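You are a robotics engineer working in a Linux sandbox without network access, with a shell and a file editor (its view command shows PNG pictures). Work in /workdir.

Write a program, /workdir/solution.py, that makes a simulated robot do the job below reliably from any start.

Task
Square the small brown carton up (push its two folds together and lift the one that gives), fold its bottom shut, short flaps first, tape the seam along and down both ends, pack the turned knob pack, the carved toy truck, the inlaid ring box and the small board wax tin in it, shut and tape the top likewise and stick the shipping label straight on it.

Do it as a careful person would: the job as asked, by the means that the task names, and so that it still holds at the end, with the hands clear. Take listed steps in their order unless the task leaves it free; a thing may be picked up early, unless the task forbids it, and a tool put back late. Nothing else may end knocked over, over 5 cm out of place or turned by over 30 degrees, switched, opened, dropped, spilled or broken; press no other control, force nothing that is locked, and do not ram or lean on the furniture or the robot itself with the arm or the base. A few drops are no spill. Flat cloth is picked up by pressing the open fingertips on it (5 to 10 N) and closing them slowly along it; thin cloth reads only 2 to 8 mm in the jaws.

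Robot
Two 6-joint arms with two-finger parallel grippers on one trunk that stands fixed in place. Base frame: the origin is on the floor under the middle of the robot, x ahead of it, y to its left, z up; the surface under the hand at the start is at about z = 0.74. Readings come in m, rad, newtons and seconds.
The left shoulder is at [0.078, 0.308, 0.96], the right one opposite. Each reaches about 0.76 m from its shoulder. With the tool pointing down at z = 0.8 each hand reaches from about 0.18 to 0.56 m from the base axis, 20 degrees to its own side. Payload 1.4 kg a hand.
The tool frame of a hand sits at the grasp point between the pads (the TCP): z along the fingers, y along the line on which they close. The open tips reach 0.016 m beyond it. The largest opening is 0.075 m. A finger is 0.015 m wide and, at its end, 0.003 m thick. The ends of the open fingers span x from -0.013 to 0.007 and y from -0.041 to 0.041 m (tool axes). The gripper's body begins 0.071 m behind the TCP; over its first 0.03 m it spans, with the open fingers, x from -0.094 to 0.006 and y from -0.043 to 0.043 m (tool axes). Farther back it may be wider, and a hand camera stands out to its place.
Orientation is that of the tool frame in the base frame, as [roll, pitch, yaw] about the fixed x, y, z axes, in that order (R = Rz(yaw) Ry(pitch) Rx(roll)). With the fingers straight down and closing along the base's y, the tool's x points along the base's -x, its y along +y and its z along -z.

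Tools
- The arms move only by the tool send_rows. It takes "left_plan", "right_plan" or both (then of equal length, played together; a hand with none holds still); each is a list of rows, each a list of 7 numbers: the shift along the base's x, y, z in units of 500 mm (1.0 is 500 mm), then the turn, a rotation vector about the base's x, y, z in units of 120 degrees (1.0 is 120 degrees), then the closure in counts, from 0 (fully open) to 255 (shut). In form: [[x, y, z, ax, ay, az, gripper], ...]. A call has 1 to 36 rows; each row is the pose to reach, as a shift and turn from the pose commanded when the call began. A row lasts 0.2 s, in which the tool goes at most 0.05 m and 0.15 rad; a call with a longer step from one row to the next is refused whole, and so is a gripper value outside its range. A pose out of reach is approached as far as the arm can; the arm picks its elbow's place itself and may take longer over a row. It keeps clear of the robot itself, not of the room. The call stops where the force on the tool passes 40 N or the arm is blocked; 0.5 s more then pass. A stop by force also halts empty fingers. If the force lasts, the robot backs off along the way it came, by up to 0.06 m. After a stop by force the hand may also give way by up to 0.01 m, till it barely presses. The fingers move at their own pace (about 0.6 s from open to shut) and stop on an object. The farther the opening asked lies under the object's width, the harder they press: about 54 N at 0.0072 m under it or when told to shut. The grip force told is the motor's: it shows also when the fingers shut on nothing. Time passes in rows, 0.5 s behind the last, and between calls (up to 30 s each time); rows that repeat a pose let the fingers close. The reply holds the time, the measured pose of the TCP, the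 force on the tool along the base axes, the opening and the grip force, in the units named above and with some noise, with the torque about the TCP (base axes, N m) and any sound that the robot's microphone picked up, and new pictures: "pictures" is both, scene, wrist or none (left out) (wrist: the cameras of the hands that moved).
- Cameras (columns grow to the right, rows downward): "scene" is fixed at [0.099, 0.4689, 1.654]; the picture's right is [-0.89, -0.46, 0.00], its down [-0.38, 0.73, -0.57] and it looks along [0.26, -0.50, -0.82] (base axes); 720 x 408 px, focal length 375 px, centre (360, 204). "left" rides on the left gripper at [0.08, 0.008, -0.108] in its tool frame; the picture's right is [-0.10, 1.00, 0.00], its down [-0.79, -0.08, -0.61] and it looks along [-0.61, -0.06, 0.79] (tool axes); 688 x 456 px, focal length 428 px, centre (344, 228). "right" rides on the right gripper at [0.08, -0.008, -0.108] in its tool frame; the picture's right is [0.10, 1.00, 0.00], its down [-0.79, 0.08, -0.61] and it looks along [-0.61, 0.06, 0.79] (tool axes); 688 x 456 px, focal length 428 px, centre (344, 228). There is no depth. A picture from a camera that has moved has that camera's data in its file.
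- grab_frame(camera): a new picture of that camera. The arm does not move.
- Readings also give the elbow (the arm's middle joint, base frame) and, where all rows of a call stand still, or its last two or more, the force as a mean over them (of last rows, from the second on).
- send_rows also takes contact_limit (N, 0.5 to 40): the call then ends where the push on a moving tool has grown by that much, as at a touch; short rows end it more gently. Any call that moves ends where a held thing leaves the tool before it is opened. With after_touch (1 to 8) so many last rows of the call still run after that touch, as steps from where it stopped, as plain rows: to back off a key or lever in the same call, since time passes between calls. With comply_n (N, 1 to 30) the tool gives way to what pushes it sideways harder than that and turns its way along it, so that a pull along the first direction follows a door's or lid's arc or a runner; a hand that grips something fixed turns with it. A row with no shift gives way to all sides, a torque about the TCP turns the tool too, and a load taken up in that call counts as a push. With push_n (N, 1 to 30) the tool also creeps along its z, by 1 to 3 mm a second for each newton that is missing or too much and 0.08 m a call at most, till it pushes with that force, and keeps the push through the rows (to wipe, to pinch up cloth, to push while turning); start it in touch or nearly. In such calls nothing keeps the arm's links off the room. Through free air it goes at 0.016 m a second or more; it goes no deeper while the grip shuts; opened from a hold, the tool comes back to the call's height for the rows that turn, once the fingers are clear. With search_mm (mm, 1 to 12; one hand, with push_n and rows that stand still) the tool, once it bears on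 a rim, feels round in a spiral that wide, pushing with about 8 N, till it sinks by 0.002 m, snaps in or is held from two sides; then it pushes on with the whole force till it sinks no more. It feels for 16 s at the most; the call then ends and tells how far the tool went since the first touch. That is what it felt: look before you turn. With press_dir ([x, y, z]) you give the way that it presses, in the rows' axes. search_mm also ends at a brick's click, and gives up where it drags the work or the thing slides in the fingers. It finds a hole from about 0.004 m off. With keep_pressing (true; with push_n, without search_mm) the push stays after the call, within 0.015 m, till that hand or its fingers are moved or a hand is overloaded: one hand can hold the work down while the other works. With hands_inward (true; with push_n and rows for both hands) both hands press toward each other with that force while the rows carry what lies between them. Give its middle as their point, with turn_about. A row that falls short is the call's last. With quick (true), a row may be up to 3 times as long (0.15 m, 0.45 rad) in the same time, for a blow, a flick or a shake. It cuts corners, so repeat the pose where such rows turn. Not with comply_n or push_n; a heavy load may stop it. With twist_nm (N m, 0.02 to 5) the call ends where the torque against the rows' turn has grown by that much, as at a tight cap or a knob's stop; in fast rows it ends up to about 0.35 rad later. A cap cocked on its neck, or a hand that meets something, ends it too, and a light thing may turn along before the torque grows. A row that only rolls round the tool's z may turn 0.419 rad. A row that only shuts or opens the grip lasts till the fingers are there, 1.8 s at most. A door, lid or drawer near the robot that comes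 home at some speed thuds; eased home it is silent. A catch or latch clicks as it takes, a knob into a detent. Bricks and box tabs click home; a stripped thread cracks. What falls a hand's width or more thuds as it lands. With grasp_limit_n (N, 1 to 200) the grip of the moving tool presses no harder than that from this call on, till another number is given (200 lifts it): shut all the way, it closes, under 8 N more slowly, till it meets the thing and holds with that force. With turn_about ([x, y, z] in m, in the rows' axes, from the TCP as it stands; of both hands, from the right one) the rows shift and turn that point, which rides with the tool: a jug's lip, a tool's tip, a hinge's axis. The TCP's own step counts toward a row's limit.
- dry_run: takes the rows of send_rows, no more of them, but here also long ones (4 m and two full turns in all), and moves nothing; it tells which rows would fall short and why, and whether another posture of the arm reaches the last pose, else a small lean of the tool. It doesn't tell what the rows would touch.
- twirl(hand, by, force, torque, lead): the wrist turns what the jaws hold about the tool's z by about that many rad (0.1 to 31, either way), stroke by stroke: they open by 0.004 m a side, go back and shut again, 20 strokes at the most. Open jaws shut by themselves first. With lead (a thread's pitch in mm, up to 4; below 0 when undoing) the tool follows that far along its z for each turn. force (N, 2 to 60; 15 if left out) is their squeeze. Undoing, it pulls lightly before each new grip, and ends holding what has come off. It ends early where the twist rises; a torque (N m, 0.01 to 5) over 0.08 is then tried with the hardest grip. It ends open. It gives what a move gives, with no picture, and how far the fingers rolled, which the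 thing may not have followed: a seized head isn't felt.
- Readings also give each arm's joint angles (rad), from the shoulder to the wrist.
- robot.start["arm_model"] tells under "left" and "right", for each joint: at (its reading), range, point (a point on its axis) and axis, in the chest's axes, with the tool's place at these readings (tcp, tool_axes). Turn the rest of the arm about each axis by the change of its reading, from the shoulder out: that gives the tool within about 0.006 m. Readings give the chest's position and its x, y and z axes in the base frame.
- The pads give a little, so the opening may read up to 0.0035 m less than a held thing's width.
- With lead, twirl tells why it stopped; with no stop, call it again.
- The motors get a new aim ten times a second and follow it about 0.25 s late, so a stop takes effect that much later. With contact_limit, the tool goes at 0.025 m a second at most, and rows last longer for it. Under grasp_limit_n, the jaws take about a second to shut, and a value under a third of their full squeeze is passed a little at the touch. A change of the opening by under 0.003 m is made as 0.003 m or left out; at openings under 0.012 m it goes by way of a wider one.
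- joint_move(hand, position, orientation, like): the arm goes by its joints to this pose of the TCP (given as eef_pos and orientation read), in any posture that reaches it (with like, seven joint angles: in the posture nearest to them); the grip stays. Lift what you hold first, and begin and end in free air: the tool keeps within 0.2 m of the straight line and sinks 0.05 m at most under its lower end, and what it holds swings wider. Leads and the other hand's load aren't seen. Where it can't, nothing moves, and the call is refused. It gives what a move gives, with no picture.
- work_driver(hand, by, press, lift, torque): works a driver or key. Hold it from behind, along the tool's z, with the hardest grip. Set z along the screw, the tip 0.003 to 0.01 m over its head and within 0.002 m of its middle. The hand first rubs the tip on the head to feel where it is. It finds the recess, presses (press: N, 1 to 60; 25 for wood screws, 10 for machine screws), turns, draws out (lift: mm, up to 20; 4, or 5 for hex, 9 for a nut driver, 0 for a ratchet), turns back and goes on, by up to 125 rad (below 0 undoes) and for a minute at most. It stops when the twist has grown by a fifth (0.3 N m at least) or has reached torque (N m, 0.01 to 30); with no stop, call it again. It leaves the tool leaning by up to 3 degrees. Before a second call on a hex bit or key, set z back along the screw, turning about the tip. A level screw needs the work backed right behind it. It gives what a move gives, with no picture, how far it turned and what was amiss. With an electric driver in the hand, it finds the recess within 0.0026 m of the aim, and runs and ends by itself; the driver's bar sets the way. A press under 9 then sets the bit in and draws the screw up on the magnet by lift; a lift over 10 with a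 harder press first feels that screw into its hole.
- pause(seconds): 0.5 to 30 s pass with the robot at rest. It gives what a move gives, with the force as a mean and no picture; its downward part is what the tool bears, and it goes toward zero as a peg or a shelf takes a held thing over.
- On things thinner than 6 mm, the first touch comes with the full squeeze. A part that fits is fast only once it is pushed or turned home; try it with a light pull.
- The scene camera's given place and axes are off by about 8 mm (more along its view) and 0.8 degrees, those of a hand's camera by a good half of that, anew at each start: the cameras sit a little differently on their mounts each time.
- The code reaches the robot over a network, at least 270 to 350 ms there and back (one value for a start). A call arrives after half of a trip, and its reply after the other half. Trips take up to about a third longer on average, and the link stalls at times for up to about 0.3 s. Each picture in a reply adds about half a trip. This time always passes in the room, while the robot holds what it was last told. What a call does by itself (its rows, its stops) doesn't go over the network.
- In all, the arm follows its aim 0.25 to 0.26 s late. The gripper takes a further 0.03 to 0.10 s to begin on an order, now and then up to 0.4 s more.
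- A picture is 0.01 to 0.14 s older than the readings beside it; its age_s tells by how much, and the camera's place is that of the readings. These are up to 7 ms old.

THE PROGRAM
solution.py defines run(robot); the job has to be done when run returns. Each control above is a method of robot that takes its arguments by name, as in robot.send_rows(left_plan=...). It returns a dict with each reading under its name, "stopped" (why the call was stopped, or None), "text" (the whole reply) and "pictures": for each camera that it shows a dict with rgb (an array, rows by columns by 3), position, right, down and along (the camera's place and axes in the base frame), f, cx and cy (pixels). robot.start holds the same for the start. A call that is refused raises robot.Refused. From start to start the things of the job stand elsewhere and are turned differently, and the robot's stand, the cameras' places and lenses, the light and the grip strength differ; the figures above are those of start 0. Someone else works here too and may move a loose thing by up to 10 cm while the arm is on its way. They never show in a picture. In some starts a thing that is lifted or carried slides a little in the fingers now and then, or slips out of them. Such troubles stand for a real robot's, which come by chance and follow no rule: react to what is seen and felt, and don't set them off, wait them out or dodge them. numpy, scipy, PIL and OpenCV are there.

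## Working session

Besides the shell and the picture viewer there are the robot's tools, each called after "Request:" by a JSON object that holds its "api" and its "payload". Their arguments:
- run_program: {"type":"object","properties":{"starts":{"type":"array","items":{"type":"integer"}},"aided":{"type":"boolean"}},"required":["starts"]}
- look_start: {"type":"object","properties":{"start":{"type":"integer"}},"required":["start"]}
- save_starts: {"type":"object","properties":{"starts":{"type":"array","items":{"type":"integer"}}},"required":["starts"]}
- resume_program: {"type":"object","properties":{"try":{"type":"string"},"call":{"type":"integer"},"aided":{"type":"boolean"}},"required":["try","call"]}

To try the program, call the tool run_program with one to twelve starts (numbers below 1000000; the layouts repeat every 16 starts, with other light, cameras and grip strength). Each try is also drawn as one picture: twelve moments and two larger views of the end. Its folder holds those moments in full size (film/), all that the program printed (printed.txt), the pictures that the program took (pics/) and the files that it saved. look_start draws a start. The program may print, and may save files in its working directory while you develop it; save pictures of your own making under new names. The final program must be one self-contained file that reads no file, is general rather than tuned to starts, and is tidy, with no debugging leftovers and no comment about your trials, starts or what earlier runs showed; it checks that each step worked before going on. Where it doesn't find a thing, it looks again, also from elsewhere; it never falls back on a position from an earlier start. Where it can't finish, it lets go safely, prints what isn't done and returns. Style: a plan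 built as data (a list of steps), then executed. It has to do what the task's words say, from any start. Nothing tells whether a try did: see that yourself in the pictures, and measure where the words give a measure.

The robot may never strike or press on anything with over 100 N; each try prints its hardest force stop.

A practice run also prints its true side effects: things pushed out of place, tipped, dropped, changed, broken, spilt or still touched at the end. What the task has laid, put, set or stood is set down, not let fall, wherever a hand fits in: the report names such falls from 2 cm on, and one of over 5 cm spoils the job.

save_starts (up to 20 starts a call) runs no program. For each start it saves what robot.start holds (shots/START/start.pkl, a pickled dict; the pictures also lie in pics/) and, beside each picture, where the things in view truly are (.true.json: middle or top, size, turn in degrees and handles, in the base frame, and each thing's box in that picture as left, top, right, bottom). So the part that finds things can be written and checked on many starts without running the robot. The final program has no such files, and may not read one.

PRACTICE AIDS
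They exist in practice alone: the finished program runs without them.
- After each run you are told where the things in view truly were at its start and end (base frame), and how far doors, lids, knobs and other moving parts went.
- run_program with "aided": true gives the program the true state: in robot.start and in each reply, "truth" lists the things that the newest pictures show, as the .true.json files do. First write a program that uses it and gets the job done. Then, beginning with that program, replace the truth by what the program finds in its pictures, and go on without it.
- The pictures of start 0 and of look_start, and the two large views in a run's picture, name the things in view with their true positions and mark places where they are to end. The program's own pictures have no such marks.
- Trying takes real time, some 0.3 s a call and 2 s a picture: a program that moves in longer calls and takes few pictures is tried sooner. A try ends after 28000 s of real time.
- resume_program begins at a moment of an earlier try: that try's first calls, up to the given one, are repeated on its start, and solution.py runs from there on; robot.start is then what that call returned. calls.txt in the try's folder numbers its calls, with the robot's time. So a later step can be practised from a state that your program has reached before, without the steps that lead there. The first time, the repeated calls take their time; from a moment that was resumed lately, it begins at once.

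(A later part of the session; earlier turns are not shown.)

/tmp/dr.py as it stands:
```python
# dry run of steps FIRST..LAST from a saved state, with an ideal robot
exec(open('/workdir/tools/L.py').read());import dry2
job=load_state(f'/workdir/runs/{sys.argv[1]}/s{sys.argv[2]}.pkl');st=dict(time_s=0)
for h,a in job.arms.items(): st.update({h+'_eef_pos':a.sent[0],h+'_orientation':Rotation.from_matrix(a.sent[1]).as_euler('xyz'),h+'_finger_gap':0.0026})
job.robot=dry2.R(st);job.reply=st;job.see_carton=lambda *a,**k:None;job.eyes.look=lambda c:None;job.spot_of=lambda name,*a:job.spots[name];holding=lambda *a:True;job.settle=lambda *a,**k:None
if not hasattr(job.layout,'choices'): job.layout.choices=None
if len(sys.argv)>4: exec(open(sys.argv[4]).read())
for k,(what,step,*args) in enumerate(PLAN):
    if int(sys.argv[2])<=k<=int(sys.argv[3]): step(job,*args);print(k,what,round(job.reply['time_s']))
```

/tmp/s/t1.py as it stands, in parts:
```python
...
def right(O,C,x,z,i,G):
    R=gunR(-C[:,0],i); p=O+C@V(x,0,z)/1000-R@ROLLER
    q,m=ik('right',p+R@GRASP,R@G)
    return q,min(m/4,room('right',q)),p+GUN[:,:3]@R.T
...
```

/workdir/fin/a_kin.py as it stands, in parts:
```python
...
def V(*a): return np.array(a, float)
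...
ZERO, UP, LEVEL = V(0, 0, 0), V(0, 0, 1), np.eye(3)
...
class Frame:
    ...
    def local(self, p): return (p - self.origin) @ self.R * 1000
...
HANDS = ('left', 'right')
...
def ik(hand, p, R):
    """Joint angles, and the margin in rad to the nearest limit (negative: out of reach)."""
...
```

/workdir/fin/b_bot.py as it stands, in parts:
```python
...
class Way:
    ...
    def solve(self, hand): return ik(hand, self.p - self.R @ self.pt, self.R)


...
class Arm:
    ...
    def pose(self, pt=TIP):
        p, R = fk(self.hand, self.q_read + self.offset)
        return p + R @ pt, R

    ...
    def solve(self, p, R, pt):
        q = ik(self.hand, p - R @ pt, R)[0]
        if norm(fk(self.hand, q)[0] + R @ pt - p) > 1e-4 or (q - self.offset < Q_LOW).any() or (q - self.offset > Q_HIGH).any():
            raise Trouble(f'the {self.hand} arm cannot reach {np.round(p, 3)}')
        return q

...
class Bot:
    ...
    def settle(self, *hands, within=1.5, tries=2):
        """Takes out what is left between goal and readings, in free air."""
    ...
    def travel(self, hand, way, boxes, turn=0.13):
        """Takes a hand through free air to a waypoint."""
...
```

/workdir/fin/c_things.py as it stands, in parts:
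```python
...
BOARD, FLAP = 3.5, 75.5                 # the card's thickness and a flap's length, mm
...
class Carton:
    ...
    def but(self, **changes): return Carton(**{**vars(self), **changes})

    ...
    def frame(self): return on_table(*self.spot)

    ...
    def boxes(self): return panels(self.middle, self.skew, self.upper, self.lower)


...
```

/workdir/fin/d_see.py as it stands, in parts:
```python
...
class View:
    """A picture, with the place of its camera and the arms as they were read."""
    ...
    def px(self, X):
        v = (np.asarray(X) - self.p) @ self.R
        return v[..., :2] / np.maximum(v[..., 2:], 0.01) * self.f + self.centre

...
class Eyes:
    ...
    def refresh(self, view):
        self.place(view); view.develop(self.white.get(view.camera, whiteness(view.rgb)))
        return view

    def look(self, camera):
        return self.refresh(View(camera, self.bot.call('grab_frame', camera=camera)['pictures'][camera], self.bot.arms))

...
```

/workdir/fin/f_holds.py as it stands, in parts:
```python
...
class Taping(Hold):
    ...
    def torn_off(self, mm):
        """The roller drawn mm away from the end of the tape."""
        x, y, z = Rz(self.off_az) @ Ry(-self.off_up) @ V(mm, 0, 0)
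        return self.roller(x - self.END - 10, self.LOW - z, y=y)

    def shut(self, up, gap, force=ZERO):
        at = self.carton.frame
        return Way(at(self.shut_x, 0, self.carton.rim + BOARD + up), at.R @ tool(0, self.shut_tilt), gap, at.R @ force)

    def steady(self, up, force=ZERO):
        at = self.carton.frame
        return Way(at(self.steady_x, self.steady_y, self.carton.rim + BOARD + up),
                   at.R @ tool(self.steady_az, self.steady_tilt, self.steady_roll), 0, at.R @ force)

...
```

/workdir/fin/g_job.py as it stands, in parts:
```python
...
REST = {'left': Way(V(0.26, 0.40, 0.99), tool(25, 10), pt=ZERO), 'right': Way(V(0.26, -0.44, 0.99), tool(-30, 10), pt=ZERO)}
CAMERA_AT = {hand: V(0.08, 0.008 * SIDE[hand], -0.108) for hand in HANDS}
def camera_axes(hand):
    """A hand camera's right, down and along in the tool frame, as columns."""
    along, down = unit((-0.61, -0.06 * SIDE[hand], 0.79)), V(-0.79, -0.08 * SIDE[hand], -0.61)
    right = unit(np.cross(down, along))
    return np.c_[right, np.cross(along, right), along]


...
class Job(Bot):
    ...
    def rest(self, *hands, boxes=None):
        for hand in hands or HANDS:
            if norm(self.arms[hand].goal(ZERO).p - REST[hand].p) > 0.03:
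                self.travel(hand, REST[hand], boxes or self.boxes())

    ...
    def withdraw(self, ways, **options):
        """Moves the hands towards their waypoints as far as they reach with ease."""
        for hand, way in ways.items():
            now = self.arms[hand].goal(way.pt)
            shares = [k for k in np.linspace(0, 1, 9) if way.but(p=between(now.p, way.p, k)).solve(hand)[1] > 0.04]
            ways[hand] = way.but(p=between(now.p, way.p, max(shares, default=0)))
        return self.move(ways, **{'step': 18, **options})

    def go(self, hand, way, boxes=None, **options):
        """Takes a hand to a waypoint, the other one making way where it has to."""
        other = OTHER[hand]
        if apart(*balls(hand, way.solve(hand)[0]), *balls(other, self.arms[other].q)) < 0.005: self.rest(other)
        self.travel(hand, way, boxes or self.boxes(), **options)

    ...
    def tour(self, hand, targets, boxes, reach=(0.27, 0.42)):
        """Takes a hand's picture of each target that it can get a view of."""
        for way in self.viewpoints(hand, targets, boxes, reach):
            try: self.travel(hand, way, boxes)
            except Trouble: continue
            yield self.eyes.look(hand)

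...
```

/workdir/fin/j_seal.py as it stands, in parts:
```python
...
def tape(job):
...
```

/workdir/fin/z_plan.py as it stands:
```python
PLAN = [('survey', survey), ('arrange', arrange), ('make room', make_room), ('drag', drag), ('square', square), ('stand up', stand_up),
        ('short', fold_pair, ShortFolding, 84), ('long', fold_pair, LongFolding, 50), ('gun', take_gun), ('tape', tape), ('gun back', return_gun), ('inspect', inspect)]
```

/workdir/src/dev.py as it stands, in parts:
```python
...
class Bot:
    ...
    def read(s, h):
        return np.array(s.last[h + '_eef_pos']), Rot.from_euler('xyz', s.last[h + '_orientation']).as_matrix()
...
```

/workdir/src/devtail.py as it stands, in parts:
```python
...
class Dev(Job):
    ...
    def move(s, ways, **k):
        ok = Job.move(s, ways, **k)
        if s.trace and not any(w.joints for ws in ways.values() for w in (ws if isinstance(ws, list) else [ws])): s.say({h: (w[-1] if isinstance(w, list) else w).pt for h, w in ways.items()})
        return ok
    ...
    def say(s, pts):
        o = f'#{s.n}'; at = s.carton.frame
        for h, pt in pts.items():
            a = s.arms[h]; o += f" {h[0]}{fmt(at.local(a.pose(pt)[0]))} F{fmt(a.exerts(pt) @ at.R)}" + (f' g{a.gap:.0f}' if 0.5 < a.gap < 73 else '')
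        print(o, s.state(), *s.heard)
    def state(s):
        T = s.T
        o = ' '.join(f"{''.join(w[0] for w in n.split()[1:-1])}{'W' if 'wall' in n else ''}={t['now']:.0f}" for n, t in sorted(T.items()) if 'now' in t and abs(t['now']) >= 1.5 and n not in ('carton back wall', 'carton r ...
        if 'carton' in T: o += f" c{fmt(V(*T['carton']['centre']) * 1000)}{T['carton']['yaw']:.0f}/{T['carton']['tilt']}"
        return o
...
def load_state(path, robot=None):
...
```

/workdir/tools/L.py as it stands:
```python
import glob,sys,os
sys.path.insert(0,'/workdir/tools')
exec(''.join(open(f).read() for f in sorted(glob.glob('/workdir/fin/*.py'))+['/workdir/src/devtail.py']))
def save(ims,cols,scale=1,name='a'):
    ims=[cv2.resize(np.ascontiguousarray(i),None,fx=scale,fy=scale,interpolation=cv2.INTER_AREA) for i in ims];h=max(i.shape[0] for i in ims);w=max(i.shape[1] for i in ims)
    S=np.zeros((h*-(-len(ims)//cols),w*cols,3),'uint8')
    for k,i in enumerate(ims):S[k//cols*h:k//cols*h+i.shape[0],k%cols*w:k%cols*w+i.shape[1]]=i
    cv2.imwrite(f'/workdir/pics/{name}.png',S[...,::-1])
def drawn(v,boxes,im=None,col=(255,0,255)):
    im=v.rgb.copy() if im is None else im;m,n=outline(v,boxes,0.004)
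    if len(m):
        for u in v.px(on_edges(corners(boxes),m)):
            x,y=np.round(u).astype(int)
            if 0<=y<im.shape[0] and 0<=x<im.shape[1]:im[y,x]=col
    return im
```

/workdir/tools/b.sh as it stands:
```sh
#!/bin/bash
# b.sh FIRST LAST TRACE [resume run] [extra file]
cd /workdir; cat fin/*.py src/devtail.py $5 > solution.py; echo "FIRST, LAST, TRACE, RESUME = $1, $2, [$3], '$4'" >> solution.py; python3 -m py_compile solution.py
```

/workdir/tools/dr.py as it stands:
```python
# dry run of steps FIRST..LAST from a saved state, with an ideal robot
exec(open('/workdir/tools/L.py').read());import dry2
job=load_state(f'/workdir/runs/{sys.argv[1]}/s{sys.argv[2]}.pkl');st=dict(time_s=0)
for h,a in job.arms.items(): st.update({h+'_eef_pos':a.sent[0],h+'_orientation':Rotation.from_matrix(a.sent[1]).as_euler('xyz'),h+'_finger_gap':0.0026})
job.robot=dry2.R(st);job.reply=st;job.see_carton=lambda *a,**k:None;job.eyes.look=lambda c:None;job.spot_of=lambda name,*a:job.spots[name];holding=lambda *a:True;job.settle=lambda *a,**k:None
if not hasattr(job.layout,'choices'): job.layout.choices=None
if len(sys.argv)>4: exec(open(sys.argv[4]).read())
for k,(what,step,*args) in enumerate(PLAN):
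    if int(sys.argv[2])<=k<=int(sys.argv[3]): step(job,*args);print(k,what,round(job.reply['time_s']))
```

View /workdir/runs/080_start0/film.png

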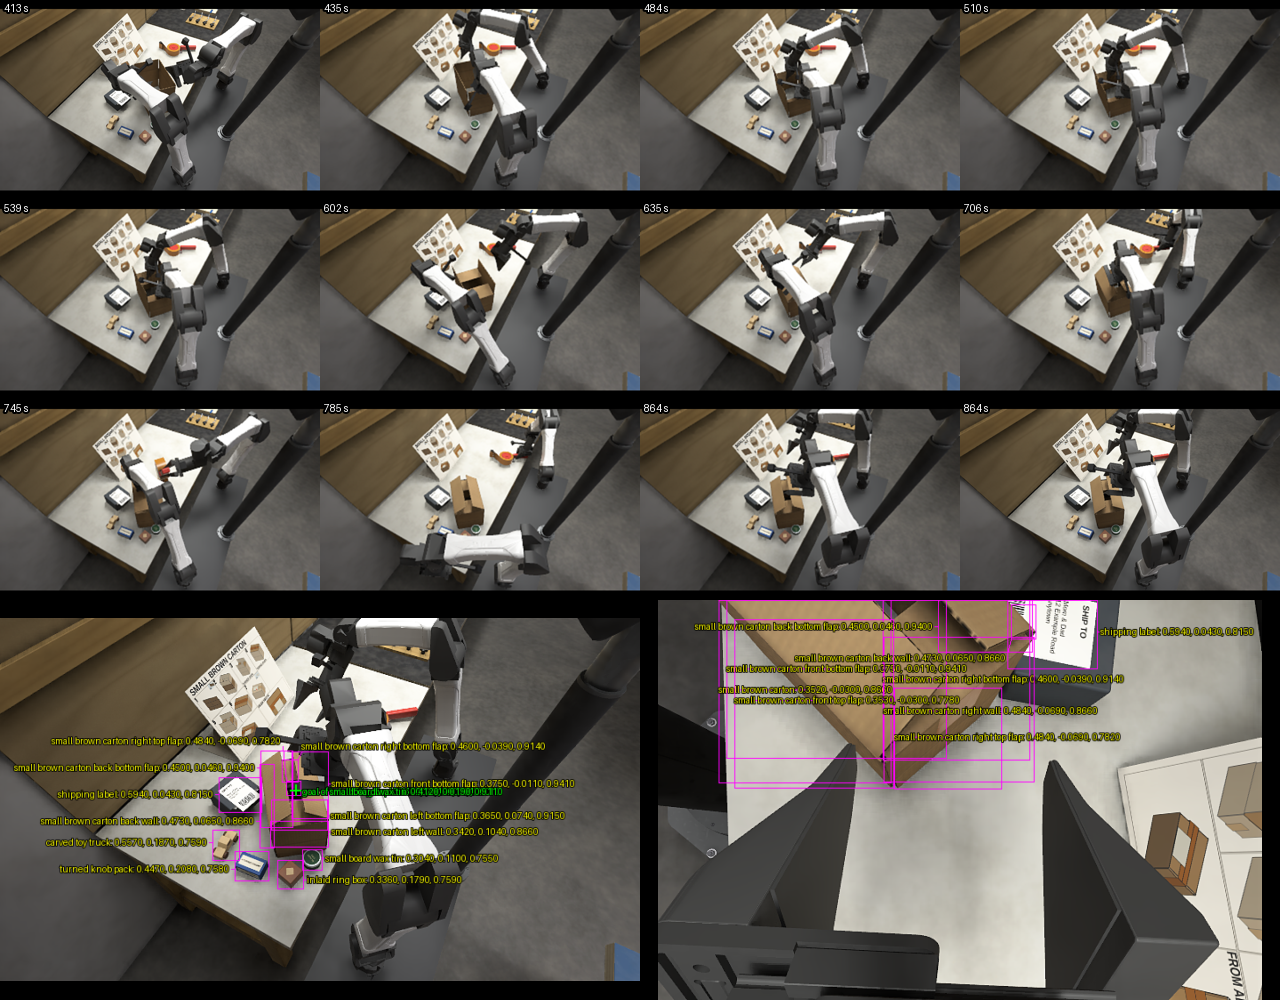

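```bash
cd /workdir; sed -n '/^def tape/,/^def return/p' bak/fin_0822/j_seal.py; ls src; grep -n "#3[2-4][0-9] " runs/079_start0/printed.txt | cut -c1-170 | tail -18
```

```text
def tape(job):
    hold = job.hold(Taping)
    low, end = hold.LEG + 12, hold.END
    job.go('left', hold.shut(70, 75)); job.settle('left')
    job.move({'left': [hold.shut(30, 75, V(0, 0, -3)), hold.shut(10, 60, V(0, 0, -8)), hold.shut(0, 40, V(0, 0, -14))]}, step=10, hold=3)
    job.carton = job.carton.but(upper=[90] * 4)
    job.go('right', hold.roller(end + 25, low, hold.rise), turn=0.08); job.settle('right')
    job.move({'right': [hold.roller(end + 3, low, hold.rise), hold.roller(end, low, hold.rise, V(-5.5, 0, 0))], 'left': [hold.shut(0, 40, V(0, 0, -16)), hold.shut(0, 40, V(3, 0, -16))]}, step=8, hold=3)
    for down in (low - 25, low - 50, 12):
        job.move({'right': hold.roller(end, down, hold.rise, V(-5.5, 0, 0))}, step=6)
    job.move({'right': [hold.roller(end - 4, 3, hold.rise, V(-3, 0, -3)), hold.roller(end - 14, 0, hold.rise, V(0, 0, -6))], 'left': hold.shut(0, 40, V(0, 0, -16))}, step=6)
    job.move({'right': hold.roller(50, 0, hold.rise - 6, V(0, 0, -6))}, step=8)
    job.withdraw({'left': hold.shut(45, 40)})
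    job.go('left', hold.steady(35))
    job.move({'left': [hold.steady(3), hold.steady(0, V(0, 0, -16))]}, step=10, hold=1)
    for x in (0, -55, -108):
        job.move({'right': hold.roller(x, 0, np.interp(x, (-108, 50), (hold.fall, hold.rise - 6)), V(0, 0, -6))}, step=8)
    job.move({'right': [hold.roller(-end + 3, 2, hold.fall, V(0, 0, -3)), hold.roller(-end - 5, 10, hold.fall, V(0, 0, -1)), hold.roller(-end - 2, 18, hold.fall)]}, step=6)
    job.move({'right': hold.roller(-end, 18, hold.fall, V(5.5, 0, 0)), 'left': hold.steady(0, V(-3, 0, -16))}, hold=3)
    for down in (40, 60, low):
        job.move({'right': hold.roller(-end, down, hold.fall, V(5.5, 0, 0))}, step=6)
    job.move({'right': hold.roller(-end, low, hold.fall), 'left': hold.steady(0, V(0, 0, -16))})
    for k in (0.33, 0.66, 1):
        job.move({'right': hold.roller(-end - 50 * k, low - 90 * k, hold.fall + 10 * k)}, step=8)
    job.withdraw({'left': hold.steady(50)})
    job.rest('left')


def return_gun(job):
base0.py
bot.py
dev.py
dev2.py
devtail.py
e1.py
e10.py
e11.py
e12.py
e13.py
e14.py
e15.py
e16.py
e17.py
e18.py
e19.py
e2.py
e20.py
e21.py
e22.py
e23.py
e24.py
e25.py
e26.py
e27.py
e28.py
e29.py
e3.py
e30.py
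e31.py
e32.py
e33.py
e34.py
e4.py
e5.py
e6.py
e7.py
e8.py
e9.py
kin.py
shape.py
vis0.py
x_dry.py
21:#327 l[-59 1 250] F[0 -0 -0] bb=48 bt=2 fb=48 lb=87 lW=90 rb=90 c[371 -134 866]-39/90
22:#328 l[-63 0 178] F[0 0 -14] g39 bb=90 bt=2 fb=90 lb=91 lW=90 rb=91 c[370 -135 866]-39/90
23:#331 r[163 20 317] F[1 1 1] g22 bb=90 bt=2 fb=90 lb=91 lW=90 rb=91 c[370 -135 866]-39/90
24:#332 r[164 20 317] F[1 2 1] g22 bb=90 bt=2 fb=90 lb=91 lW=90 rb=91 c[370 -135 866]-39/90
25:#333 r[117 -1 111] F[-5 0 -0] g22 l[-63 1 177] F[3 0 -16] g39 bb=90 bt=2 fb=90 lb=91 lW=90 rb=91 c[370 -135 866]-39/90
26:#334 r[117 -1 133] F[-5 -1 1] g22 bb=90 bt=2 fb=90 lb=91 lW=90 rb=91 c[370 -135 866]-39/90 heard: rip
27:#335 r[116 -1 158] F[-5 -1 1] g22 bb=90 bt=2 fb=90 lb=91 lW=90 rb=91 c[370 -135 866]-39/90 heard: rip
28:#336 r[107 3 185] F[-4 -1 -0] g22 bb=90 bt=2 fb=90 lb=91 lW=90 rb=91 c[370 -135 866]-39/90 heard: rip
29:#337 r[94 -3 186] F[1 0 -6] g22 l[-64 0 176] F[-0 0 -16] g39 bb=90 bt=2 fb=90 lb=91 lW=90 rb=91 c[370 -135 866]-39/90
30:#338 r[53 -5 186] F[-0 0 -5] g22 bb=90 bt=2 fb=90 lb=91 lW=90 rb=91 c[370 -135 866]-39/90 heard: rip
31:#339 l[-59 1 220] F[-0 0 1] g39 bb=90 bt=2 fb=90 lb=91 lW=90 rb=91 c[370 -135 866]-39/90
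32:#342 l[-15 51 177] F[-0 -0 -15] bb=90 fb=90 lb=91 lW=90 rb=91 c[370 -135 866]-39/90
33:#344 r[-18 -75 130] F[1 6 -5] g22 bb=90 bt=5 fb=90 lb=91 lW=90 rb=91 c[373 -131 866]-39/90
34:#345 r[-47 -70 139] F[1 6 -5] g22 bb=90 bt=5 fb=90 lb=91 lW=90 rb=91 c[373 -131 866]-39/90
35:#346 r[-88 -52 151] F[-0 5 -2] g22 bb=90 bt=5 fb=90 lb=91 lW=90 rb=91 c[373 -130 866]-39/90
36:#347 r[-113 -23 166] F[1 5 -0] g22 bb=90 bt=5 fb=90 lb=91 lW=90 rb=91 c[373 -131 866]-39/90
37:#348 r[-71 -30 187] F[0 0 0] g22 l[-17 51 176] F[-3 -0 -16] bb=90 bt=4 fb=90 lb=91 lW=90 rb=91 c[372 -132 866]-39/90
38:#349 r[-67 -31 171] F[1 1 -1] g22 bb=90 bt=3 fb=90 lb=91 lW=90 rb=91 c[372 -132 866]-39/90
```

```bash
cd /workdir; python3 - <<'E'
s=open('fin/j_seal.py').read()
a=s.index("def tape(job):");b=s.index("def return_gun")
s=s[:a]+'''def tape(job):
    hold = job.hold(Taping)
    low, end, push, press = hold.LOW, hold.END, V(5.5, 0, 0), -6 * UP
    def roller(): return job.carton.frame.local(job.right.pose(hold.roller(0, 0).pt)[0])
    job.go('left', hold.shut(62, 75)); job.settle('left')
    job.move({'left': [hold.shut(30, 75, V(0, 0, -3)), hold.shut(10, 60, V(0, 0, -8)), hold.shut(0, 40, V(0, 0, -14))]}, step=10, hold=3)
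    job.carton = job.carton.but(upper=[90] * 4)
    job.travel('right', hold.roller(end + 25, low), job.boxes(), turn=0.08); job.settle('right')
    job.move({'right': [hold.roller(end, low), hold.roller(end, low, -push)], 'left': [hold.shut(0, 40, V(0, 0, -16)), hold.shut(0, 40, V(3, 0, -16))]}, step=8, hold=3)
    job.move({'right': hold.roller(end, 20, -push)}, step=6)
    wall = roller()[0]
    for down in range(14, -15, -4):
        job.move({'right': hold.roller(end, down, -0.8 * push)}, step=4)
        if roller()[0] < wall - 6: break
    job.move({'right': [hold.roller(wall - 12, 0, V(-2.5, 0, -1)), hold.roller(wall - 16, 0, V(-1.5, 0, -6))], 'left': hold.shut(0, 40, V(0, 0, -16))}, step=4, hold=1)
    job.move({'right': [hold.roller(80, 0, press), hold.roller(hold.PAUSE, 0, press)]}, step=7)
    job.withdraw({'left': hold.shut(25, 40)})
    job.move({'left': [hold.steady(30), hold.steady(3), hold.steady(0, V(0, 0, -16))]}, step=10, hold=1)
    for x in (0, -55, -103):
        job.move({'right': hold.roller(x, 0, press)}, step=8)
    job.move({'right': [hold.roller(-end + 8, 1, V(0, 0, -3)), hold.roller(-end - 8, 8, V(0, 0, -0.5))]}, step=6)
    job.move({'right': hold.roller(-end - 8, 22)}, step=6)
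    job.move({'right': hold.roller(-end, 22, push), 'left': hold.steady(0, V(-3, 0, -16))}, hold=3)
    for down in (40, 60, low):
        job.move({'right': hold.roller(-end, down, push)}, step=6)
    job.move({'right': hold.torn_off(0), 'left': hold.steady(0, V(0, 0, -16))})
    for mm in (35, 70, 105):
        job.move({'right': hold.torn_off(mm)}, step=8)
    job.withdraw({'left': hold.steady(50)})
    job.rest('left')


'''+s[b:]
open('fin/j_seal.py','w').write(s)
E
python3 tools/dr.py 079_start0 9 11; tools/b.sh 9 11 "9" 079_start0
```

```text
  Taping 83 50 -63 28 -28 51 -44 29 -52 230 91 | 0.5
9 tape 77
10 gun back 94
11 inspect 132
```

Request:
{"api": "resume_program", "payload": {"try": "079_start0", "call": 325, "aided": true}}

```text
start 0: the program ran to its end; ended at 854 s after 62 calls; force stops 0; side effects: none; picture: runs/081_start0/film.png
truly, at the start (base frame, m): small brown carton middle [0.506, -0.221, 0.742], turned -89.0 degrees; turned knob pack middle [0.447, 0.208, 0.758], turned -175.0 degrees; small brown carton inside top [0.461, -0.222, 0.818], turned -89.0 degrees; carved toy truck middle [0.492, 0.017, 0.759], turned 97.0 degrees; inlaid ring box middle [0.363, -0.055, 0.759], turned -13.0 degrees; small board wax tin middle [0.323, 0.085, 0.755], turned -37.0 degrees; shipping label middle [0.594, 0.043, 0.815], turned -102.0 degrees; small brown carton left bottom flap middle [0.42, -0.188, 0.748], turned to 0.0 degrees (shut 90.0, open 0.0); small brown carton front bottom flap middle [0.417, -0.223, 0.742], turned to 0.0 degrees (shut 90.0, open 0.0); small brown carton left wall middle [0.505, -0.186, 0.748], turned to 2.0 degrees (shut 90.0, open 0.0); small brown carton back bottom flap middle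 [0.42, -0.373, 0.751], turned to 0.0 degrees (shut 90.0, open 0.0); small brown carton back wall middle [0.509, -0.371, 0.751], turned to 178.0 degrees (shut 90.0, open 0.0); small brown carton left top flap middle [0.59, -0.184, 0.748], turned to 0.0 degrees (shut 90.0, open 0.0); small brown carton front top flap middle [0.595, -0.219, 0.742], turned to 0.0 degrees (shut 90.0, open 0.0); small brown carton back top flap middle [0.598, -0.369, 0.751], turned to 0.0 degrees (shut 90.0, open 0.0); label feeder middle [0.619, 0.038, 0.777], turned -102.0 degrees
truly, at the end (base frame, m): small brown carton middle [0.371, -0.134, 0.866], turned -39.0 degrees; turned knob pack middle [0.447, 0.208, 0.758], turned -175.0 degrees; small brown carton inside top [0.418, -0.074, 0.911], turned -39.0 degrees; carved toy truck middle [0.557, 0.187, 0.759], turned 96.0 degrees; inlaid ring box middle [0.336, 0.179, 0.759], turned -13.0 degrees; small board wax tin middle [0.323, 0.085, 0.755], turned -37.0 degrees; shipping label middle [0.594, 0.043, 0.815], turned -102.0 degrees; small brown carton left bottom flap middle [0.361, -0.028, 0.913], turned to 90.0 degrees (shut 90.0, open 0.0); small brown carton left wall middle [0.331, -0.004, 0.866], turned to 89.7 degrees (shut 90.0, open 0.0); small brown carton front bottom flap middle [0.394, -0.104, 0.917], turned to 90.3 degrees (shut 90.0, open 0.0); small brown carton right bottom flap middle [0.476, -0.12, 0.913], turned to 90.2 degrees (shut 90.0, open 0.0); small brown carton back bottom flap middle [0.443, -0.044, 0.917], turned to 90.3 degrees (shut 90.0, open 0.0); small brown carton back wall middle [0.467, -0.014, 0.866], turned to 90.3 degrees (shut 90.0, open 0.0); small brown carton right wall middle [0.506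, -0.144, 0.866], turned to 89.7 degrees (shut 90.0, open 0.0); small brown carton left top flap middle [0.331, -0.004, 0.782], turned to 0.0 degrees (shut 90.0, open 0.0); small brown carton back top flap middle [0.467, -0.015, 0.778], turned to 0.8 degrees (shut 90.0, open 0.0)
truly, parts that move: small brown carton left bottom flap turns from 90 (shut) to 0 (open) degrees: 0 at the start, 0 to 90.3 on the way, 90 at the end; small brown carton front bottom flap turns from 90 (shut) to 0 (open) degrees: 0 at the start, 0 to 90.4 on the way, 90.3 at the end; small brown carton left wall turns from 90 (shut) to 0 (open) degrees: 2 at the start, 2 to 89.8 on the way, 89.7 at the end; small brown carton back bottom flap turns from 90 (shut) to 0 (open) degrees: 0 at the start, 0 to 90.3 on the way, 90.3 at the end; small brown carton back wall turns from 90 (shut) to 0 (open) degrees: 178 at the start, 90.2 to 178 on the way, 90.3 at the end; small brown carton left top flap turns from 90 (shut) to 0 (open) degrees: 0 at the start, 0 to 0 on the way, 0 at the end; small brown carton front top flap turns from 90 (shut) to 0 (open) degrees: 0 at the start, 0 to 1.3 on the way, 1.3 at the end; small brown carton back top flap turns from 90 (shut) to 0 (open) degrees: 0 at the start, 0 to 1.5 on the way, 0.8 at the end
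/90
#334 r[117 -1 110] F[-5 0 -0] g22 l[-66 -1 178] F[3 0 -16] g39 bb=90 bt=2 fb=90 lb=90 lW=90 rb=90 c[370 -134 866]-39/90
#335 r[116 -1 167] F[-5 -0 1] g22 bb=90 bt=2 fb=90 lb=90 lW=90 rb=90 c[370 -134 866]-39/90 heard: rip, rip
#336 r[108 3 184] F[-3 0 -1] g22 bb=90 bt=2 fb=90 lb=90 lW=90 rb=90 c[370 -134 866]-39/90 heard: rip
#337 r[66 -5 186] F[0 1 -8] g22 l[-67 -2 177] F[0 0 -16] g39 bb=90 bt=2 fb=90 lb=90 lW=90 rb=90 c[370 -134 866]-39/90 heard: rip
#338 r[53 -3 186] F[-0 1 -6] g22 bb=90 bt=2 fb=90 lb=90 lW=90 rb=90 c[370 -134 866]-39/90
#339 l[-64 -1 201] F[0 0 1] g39 bb=90 bt=2 fb=90 lb=90 lW=90 rb=90 c[370 -134 866]-39/90
#340 l[-34 53 176] F[1 -0 -15] bb=90 fb=90 lb=90 lW=90 rb=90 c[370 -134 866]-39/90
#341 r[3 -5 185] F[-0 1 -6] g22 bb=90 fb=90 lb=90 lW=90 rb=90 c[370 -134 866]-39/90 heard: rip
#342 r[-52 -7 185] F[-0 1 -6] g22 bb=90 fb=90 lb=90 lW=90 rb=90 c[370 -134 866]-39/90 heard: rip
#343 r[-97 -9 185] F[0 1 -6] g22 bb=90 fb=90 lb=90 lW=90 rb=90 c[370 -134 866]-39/90 heard: rip
#344 r[-135 -5 177] F[1 1 0] g22 bb=90 fb=90 lb=90 lW=90 rb=90 c[370 -134 866]-39/90
#345 r[-136 -1 169] F[1 1 0] g22 bb=90 fb=90 lb=90 lW=90 rb=90 c[370 -134 866]-39/90
#346 r[-115 -4 174] F[6 1 -1] g22 l[-35 52 176] F[-2 -0 -16] bb=90 fb=90 lb=90 lW=90 rb=90 c[370 -134 866]-39/90 heard: rip
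#347 r[-116 -0 159] F[5 1 -1] g22 bb=90 fb=90 lb=90 lW=90 rb=90 c[370 -134 866]-39/90
#348 r[-116 3 147] F[5 0 -1] g22 bb=90 fb=90 lb=90 lW=90 rb=90 c[370 -134 866]-39/90 heard: rip, snap
#349 r[-116 3 122] F[5 -0 -1] g22 bb=90 fb=90 lb=90 lW=90 rb=90 c[370 -134 866]-39/90
#350 r[-136 0 108] F[-0 -1 1] g22 l[-34 52 176] F[0 -0 -16] bb=90 fb=90 lb=90 lW=90 rb=90 c[370 -134 866]-39/90
#351 r[-136 1 145] F[0 0 0] g22 bb=90 fb=90 lb=90 lW=90 rb=90 c[370 -134 866]-39/90
#352 r[-135 2 180] F[0 -0 0] g22 bb=90 fb=90 lb=90 lW=90 rb=90 c[370 -134 866]-39/90
  #353 NOTE None ['right hand out of reach, approached as far as the arm can: row 4 (row 4: the arm would meet the other arm; short by 0.00']
#353 r[-131 -5 192] F[1 0 -4] g22 bb=90 fb=90 lb=90 lW=90 rb=90 c[370 -134 866]-39/90
#354 l[-28 52 227] F[0 0 -0] bb=90 fb=90 lb=90 lW=90 rb=90 c[371 -134 866]-39/90
9 tape #355 t770 cpu2 bb=90 fb=90 lb=90 lW=90 rb=90 c[371 -134 866]-39/90
  see #373 [424 -69 -37] 0.86 n5 sk88 [90 90 90 90] err[0 7 0]2
10 gun back #373 t0 cpu2 
  #381 NOTE None ['right hand out of reach, approached as far as the arm can: row 24 (row 24: joint 4 at its end (1 is at the shoulder); sh']
11 inspect #387 t0 cpu1
```

```bash
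cd /workdir; ls runs/081_start0/pics/*.png | tr '\n' ' '; python3 - <<'E'
exec(open('/workdir/tools/L.py').read())
fs=sorted(glob.glob('/workdir/runs/081_start0/pics/*t.png'))
save([cv2.imread(f)[...,::-1] for f in fs][:12],3,0.75)
E
```

```text
runs/081_start0/pics/419_left.png runs/081_start0/pics/421_left.png runs/081_start0/pics/423_right.png runs/081_start0/pics/426_right.png runs/081_start0/pics/427_scene.png runs/081_start0/pics/429_left.png runs/081_start0/pics/432_left.png runs/081_start0/pics/434_right.png runs/081_start0/pics/437_right.png runs/081_start0/pics/439_left.png runs/081_start0/pics/441_left.png 
```

View /workdir/pics/a.png

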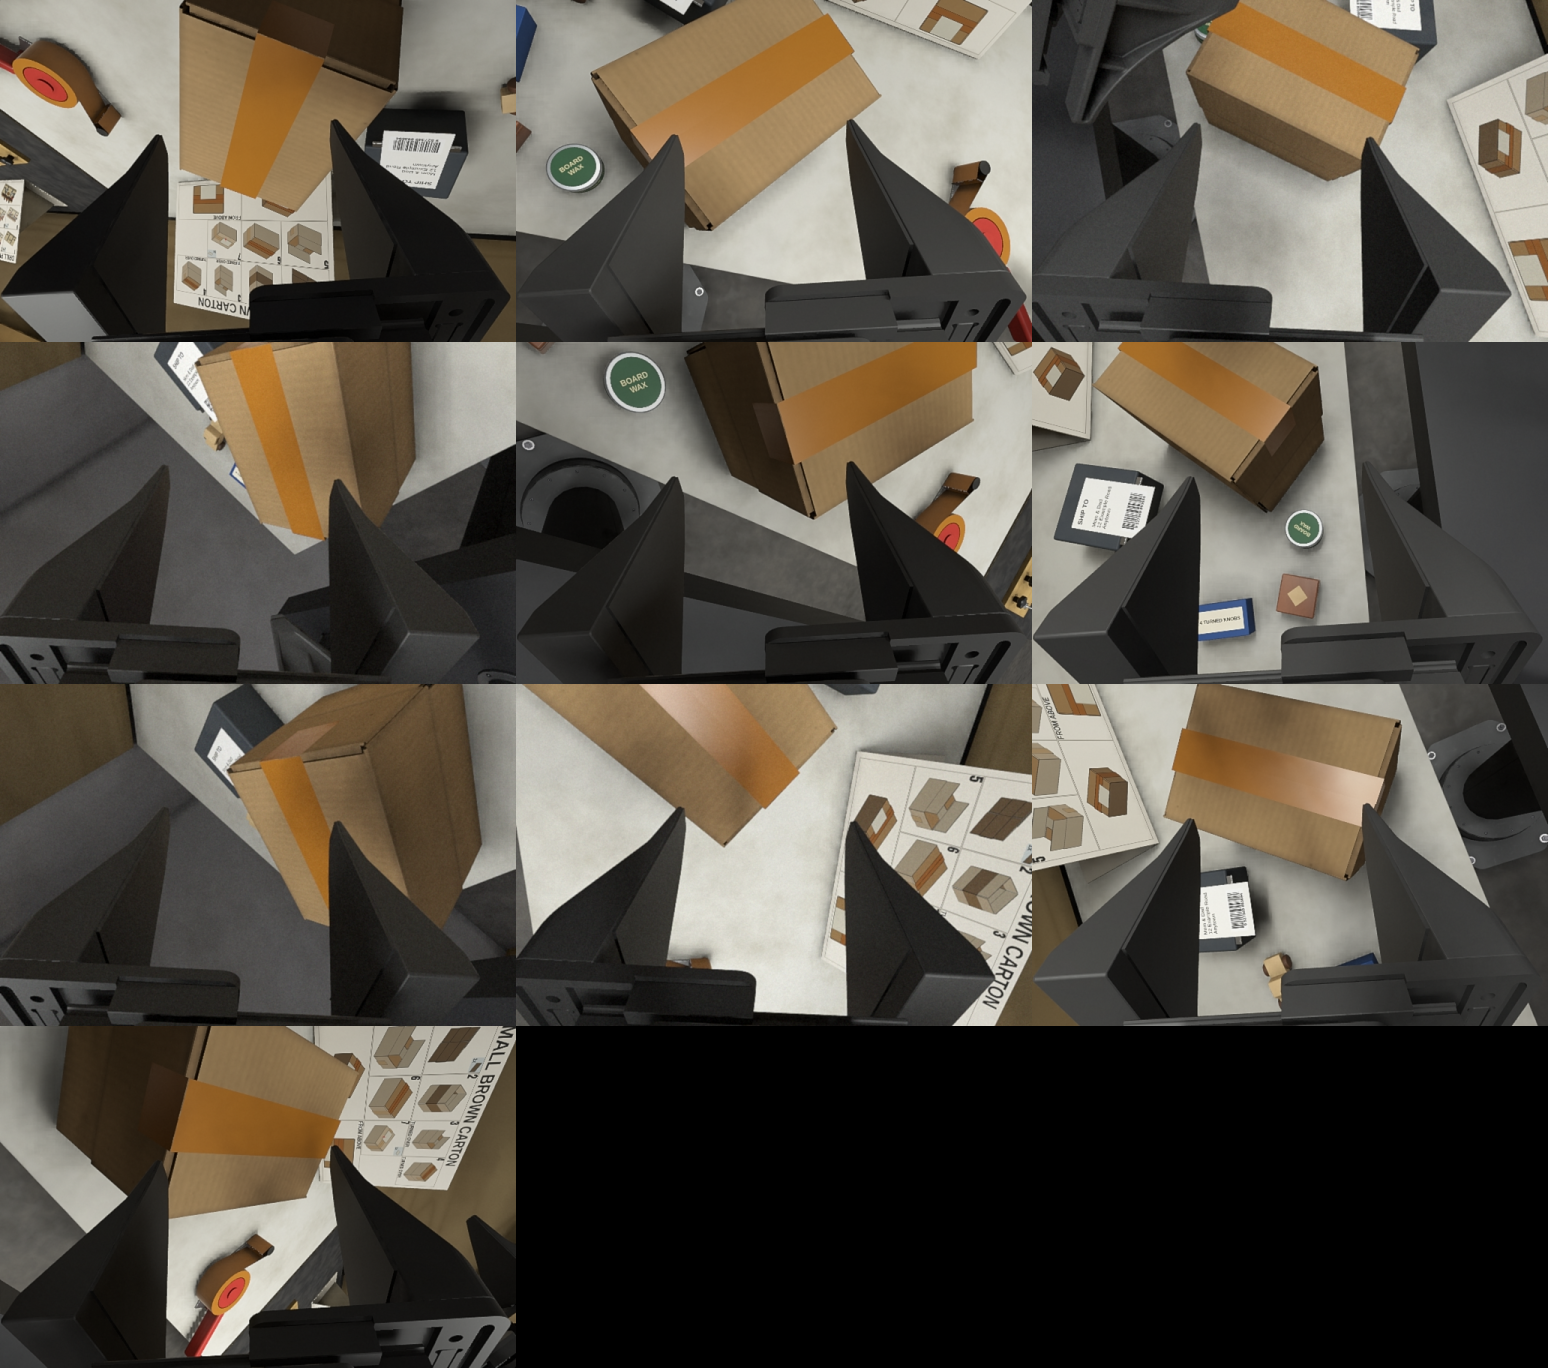

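```bash
cd /workdir; cat > /tmp/rect.py <<'E'
exec(open('/workdir/tools/L.py').read())
import json
job=load_state(f'/workdir/runs/{sys.argv[1]}/s{sys.argv[2]}.pkl')
def views_of(run,job,first=0):
    out=[]
    for f in sorted(glob.glob(f'/workdir/runs/{run}/pics/*.png')):
        if int(os.path.basename(f).split('_')[0])<first: continue
        j=json.load(open(f[:-4]+'.json'));cam=f[:-4].split('_')[-1];out.append((cam,f,j))
    return out
print(views_of(sys.argv[1],job)[0][2].keys())
E
python3 /tmp/rect.py 081_start0 11; cat runs/081_start0/pics/429_left.json | head -c 900
```

```text
dict_keys(['position', 'right', 'down', 'along', 'f', 'cx', 'cy', 'age_s'])
{"position": [0.2896, 0.1223, 1.1261], "right": [0.4608, -0.7469, 0.4793], "down": [-0.886, -0.3558, 0.2973], "along": [-0.0516, -0.5617, -0.8257], "f": 428.3, "cx": 344.0, "cy": 228.0, "age_s": 0.039}
```

```bash
cd /workdir; cat >> tools/L.py <<'E'
def views_of(run,job,first=0,last=1e9):
    """Views rebuilt from a run's pictures (the other arm is taken to be at rest)."""
    import json,types
    out=[];ref={}
    for f in sorted(glob.glob(f'/workdir/runs/{run}/pics/*.png'),key=lambda f:int(os.path.basename(f).split('_')[0])):
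        if not first<=int(os.path.basename(f).split('_')[0])<=last: continue
        j=json.load(open(f[:-4]+'.json'));cam=f[:-4].split('_')[-1];j['rgb']=cv2.imread(f)[...,::-1].copy()
        arms={h:types.SimpleNamespace(q_read=REST[h].solve(h)[0],gap=75) for h in HANDS};v=View(cam,j,arms)
        if cam in HANDS:
            R=v.R@camera_axes(cam).T;v.arms[cam]=(ik(cam,v.p-R@CAMERA_AT[cam],R)[0],0.075)
        out.append(job.eyes.refresh(v))
    return out
E
cat > /tmp/rect.py <<'E'
exec(open('/workdir/tools/L.py').read())
job=load_state(f'/workdir/runs/{sys.argv[1]}/s{sys.argv[2]}.pkl');vs=views_of(sys.argv[1],job,int(sys.argv[3]) if len(sys.argv)>3 else 0)
c=job.carton;at=c.frame;top=c.rim+BOARD
s,y=np.meshgrid(np.arange(-215,216,1.),np.arange(-75,76,1.));e=113.5
X=at.origin+np.stack([np.clip(s,-e,e),y,top-np.maximum(abs(s)-e,0)],-1)@at.R.T/1000
N=np.stack([np.sign(s)*(abs(s)>e),0*s,1.*(abs(s)<=e)],-1)@at.R.T
ims=[]
for v in vs:
    d=v.p-X;f=(d*N).sum(-1)/norm(d,axis=-1);uv=v.px(X).astype('float32')
    im=cv2.remap(v.rgb,uv[...,0],uv[...,1],cv2.INTER_LINEAR).astype(float);im[f<0.15]=0
    for m in (s<-e,s>e):
        if im[m].mean()>1: im[m]*=110/np.percentile(im[m].max(1),60).clip(10)
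    im=im.clip(0,255).astype('uint8')
    for k in range(0,101,20):
        for sg in (-1,1): im[:8,int(215+sg*(e+k))]=255
    ims.append(im)
save(ims,3)
E
python3 /tmp/rect.py 081_start0 11
```

```text
(no output)
```

View /workdir/pics/a.png

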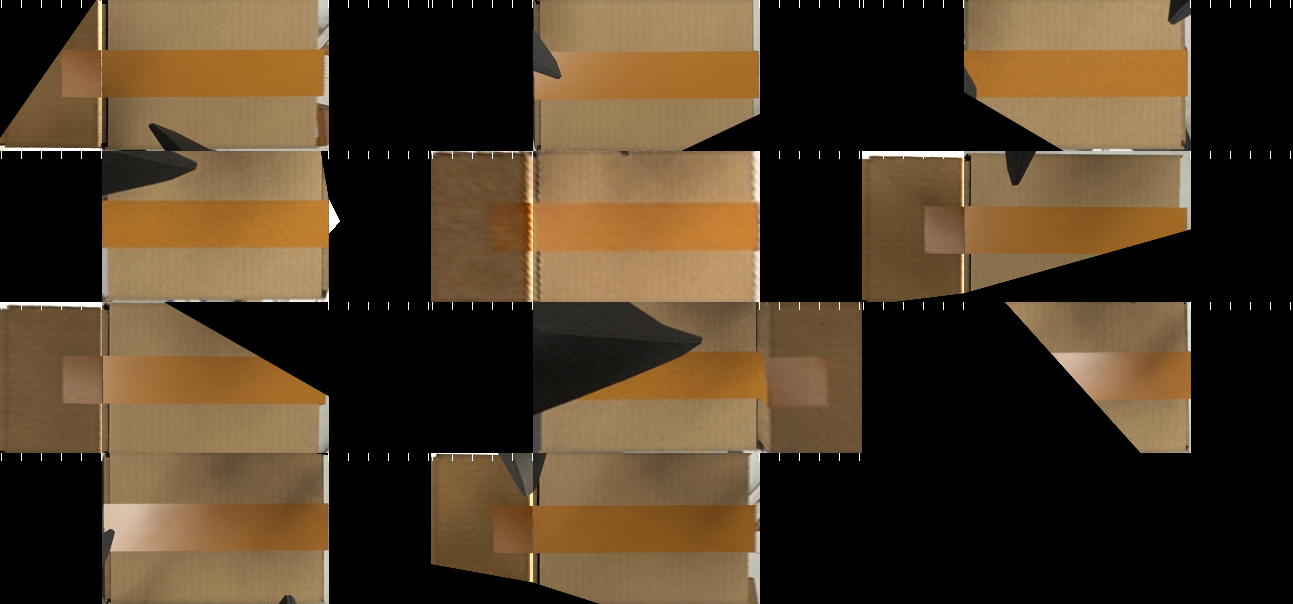

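```bash
cd /workdir; for f in $(grep -l snap runs/*/printed.txt); do echo == $f; grep -B5 -A2 snap $f | cut -c1-135 | head -24; done | head -120
```

```text
== runs/039_start9/printed.txt
#169 r [-119 -3 133] F[0 0 0] gap 21.8 bb=90 bt=1 fb=90 ft=1 lt=1 c[286 -112 866] -95 t90
#171 r [-118 -2 127] F[0 0 0] gap 21.8 bb=90 bt=1 fb=90 ft=1 lt=1 c[286 -113 866] -95 t90
#172 r [-119 -1 126] F[1 0 -0] gap 21.8 bb=90 bt=1 fb=90 ft=1 lt=1 c[285 -121 866] -94 t90
#173 r [-119 -0 126] F[1 -0 -0] gap 21.8 bb=90 bt=1 fb=90 ft=1 lt=1 c[284 -133 866] -94 t90
#174 r [-116 -2 127] F[0 1 -2] gap 21.8 bb=90 bt=1 fb=90 ft=1 lt=1 c[283 -151 866] -93 t90
#176 r [-153 -0 128] F[0 0 0] gap 21.8 bb=90 bt=1 fb=90 ft=1 lt=1 c[283 -151 866] -93 t90 heard: snap
== runs/057_start9/printed.txt
#155 r [121 -0 176] F[-3 0 -0] gap 21.8 bb=90 fb=90 c[305 -222 866] -58 t90
#156 r [51 -5 186] F[-0 1 -5] gap 21.8 bb=90 fb=90 c[305 -222 866] -58 t90 heard: rip, rip
#157 l [-69 -4 216] F[2 -0 -1] gap 39.6 bb=90 fb=90 c[305 -222 866] -58 t90
#158 l [-70 49 206] F[-2 1 1] bb=90 fb=90 c[305 -222 866] -58 t90
#159 l [-72 49 183] F[-1 0 -8] bb=90 fb=90 c[303 -223 866] -58 t90
#161 r [-114 -2 183] F[0 0 -2] gap 21.8 bb=90 fb=90 c[303 -223 866] -58 t90 heard: snap
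#162 r [-131 -2 176] F[-0 -0 1] gap 21.8 bb=90 fb=90 c[303 -223 866] -58 t90
#163 r [-126 -3 166] F[-0 -0 1] gap 21.8 bb=90 fb=90 c[303 -223 866] -58 t90
== runs/058_start9/printed.txt
#164 r [3 -4 187] F[-1 -2 -2] gap 21.8 bb=90 fb=90 c[303 -223 866] -58 t90 heard: rip
#165 r [-26 -4 186] F[-0 0 -3] gap 21.8 bb=90 fb=90 c[303 -223 866] -58 t90 heard: rip
#166 r [-55 -5 186] F[-1 -0 -3] gap 21.8 bb=90 fb=90 c[303 -223 866] -58 t90 heard: rip
#167 r [-79 -6 187] F[-1 0 -3] gap 21.8 bb=90 fb=90 c[303 -223 866] -58 t90
#168 r [-104 -6 187] F[-0 1 -3] gap 21.8 bb=90 fb=90 c[303 -223 866] -58 t90
#169 r [-131 -3 176] F[-1 -0 1] gap 21.8 bb=90 fb=90 c[303 -223 866] -58 t90 heard: snap
#170 r [-127 -2 164] F[0 0 0] gap 21.8 bb=90 fb=90 c[303 -223 866] -58 t90
#171 r [-120 -3 149] F[1 -0 -0] gap 21.8 bb=90 fb=90 c[303 -223 866] -58 t90
== runs/080_start0/printed.txt
#337 r[120 -24 158] F[-2 1 -2] g22 l[-67 -1 177] F[0 0 -16] g39 bb=90 bt=2 fb=90 lb=91 lW=90 rb=91 c[370 -133 866]-39/90
#338 r[117 -25 164] F[-5 0 -1] g22 bb=90 bt=2 fb=90 lb=91 lW=90 rb=91 c[370 -133 866]-39/90
#339 l[-72 1 204] F[3 0 -1] g40 bb=70 bt=2 fb=68 lb=89 lW=88 rb=90 c[342 -112 866]-42/90
#340 l[-37 49 172] F[0 0 -15] bb=77 bt=2 fb=53 ft=2 lb=89 lW=88 rb=90 c[349 -33 866]-52/90
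#341 r[38 -48 155] F[-3 3 -4] g22 bb=78 bt=2 fb=53 ft=3 lb=89 lW=88 rb=90 c[348 -34 866]-52/90
#342 r[-6 -55 171] F[-2 5 -8] g22 bb=78 bt=2 fb=53 ft=3 lb=89 lW=88 rb=90 c[348 -34 866]-52/90 heard: snap
#343 r[-109 -36 144] F[0 2 -0] g22 bb=78 bt=2 fb=53 ft=2 lb=89 lW=88 rb=90 c[348 -34 866]-52/90
#344 r[-123 -17 159] F[1 4 0] g22 bb=79 bt=2 fb=53 ft=2 lb=89 lW=88 rb=90 c[349 -33 866]-52/90
== runs/081_start0/printed.txt
#343 r[-97 -9 185] F[0 1 -6] g22 bb=90 fb=90 lb=90 lW=90 rb=90 c[370 -134 866]-39/90 heard: rip
#344 r[-135 -5 177] F[1 1 0] g22 bb=90 fb=90 lb=90 lW=90 rb=90 c[370 -134 866]-39/90
#345 r[-136 -1 169] F[1 1 0] g22 bb=90 fb=90 lb=90 lW=90 rb=90 c[370 -134 866]-39/90
#346 r[-115 -4 174] F[6 1 -1] g22 l[-35 52 176] F[-2 -0 -16] bb=90 fb=90 lb=90 lW=90 rb=90 c[370 -134 866]-39/90 heard: rip
#347 r[-116 -0 159] F[5 1 -1] g22 bb=90 fb=90 lb=90 lW=90 rb=90 c[370 -134 866]-39/90
#348 r[-116 3 147] F[5 0 -1] g22 bb=90 fb=90 lb=90 lW=90 rb=90 c[370 -134 866]-39/90 heard: rip, snap
#349 r[-116 3 122] F[5 -0 -1] g22 bb=90 fb=90 lb=90 lW=90 rb=90 c[370 -134 866]-39/90
#350 r[-136 0 108] F[-0 -1 1] g22 l[-34 52 176] F[0 -0 -16] bb=90 fb=90 lb=90 lW=90 rb=90 c[370 -134 866]-39/90
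```

```bash
cd /workdir; python3 - <<'E'
s=open('fin/j_seal.py').read()
a=s.index("def tape(job):");b=s.index("def return_gun")
t=s[a:b]
t=t.replace("hold.roller(end + 25, low)","hold.roller(end + 25, 22)").replace("[hold.roller(end, low), hold.roller(end, low, -push)]","[hold.roller(end, 22), hold.roller(end, 22, -push)]")
t=t.replace("for down in (40, 60, low):","for down in (30, 38, 46, 54, 62, 70, 80, 90):").replace("for mm in (35, 70, 105):","for mm in (35, 70, 100):")
t+='''
PLAN[9]=('tape',tape)
def peek(job):
    at=job.carton.frame
    for view in job.tour('left',[at(-113,0,job.carton.rim-30)]*2,job.boxes()): pass
    job.eyes.look('scene')
PLAN[10]=('peek',peek)
'''
open('src/x1.py','w').write(t)
E
sed -i "s/if s.trace and not any/if s.trace and not any/; s/o = ' '.join(f\"{''.join(w\[0\]/o = ' '.join(f\"{''.join(w[0]/" src/devtail.py; python3 - <<'E'
s=open('/workdir/src/devtail.py').read()
s=s.replace("print(o, s.state(), *s.heard)","now = s.state(); print(o, now if now != getattr(s, 'was', '') else '', *s.heard); s.was = now")
open('/workdir/src/devtail.py','w').write(s)
E
tools/b.sh 9 10 "9" 079_start0 src/x1.py
```

```text
(no output)
```

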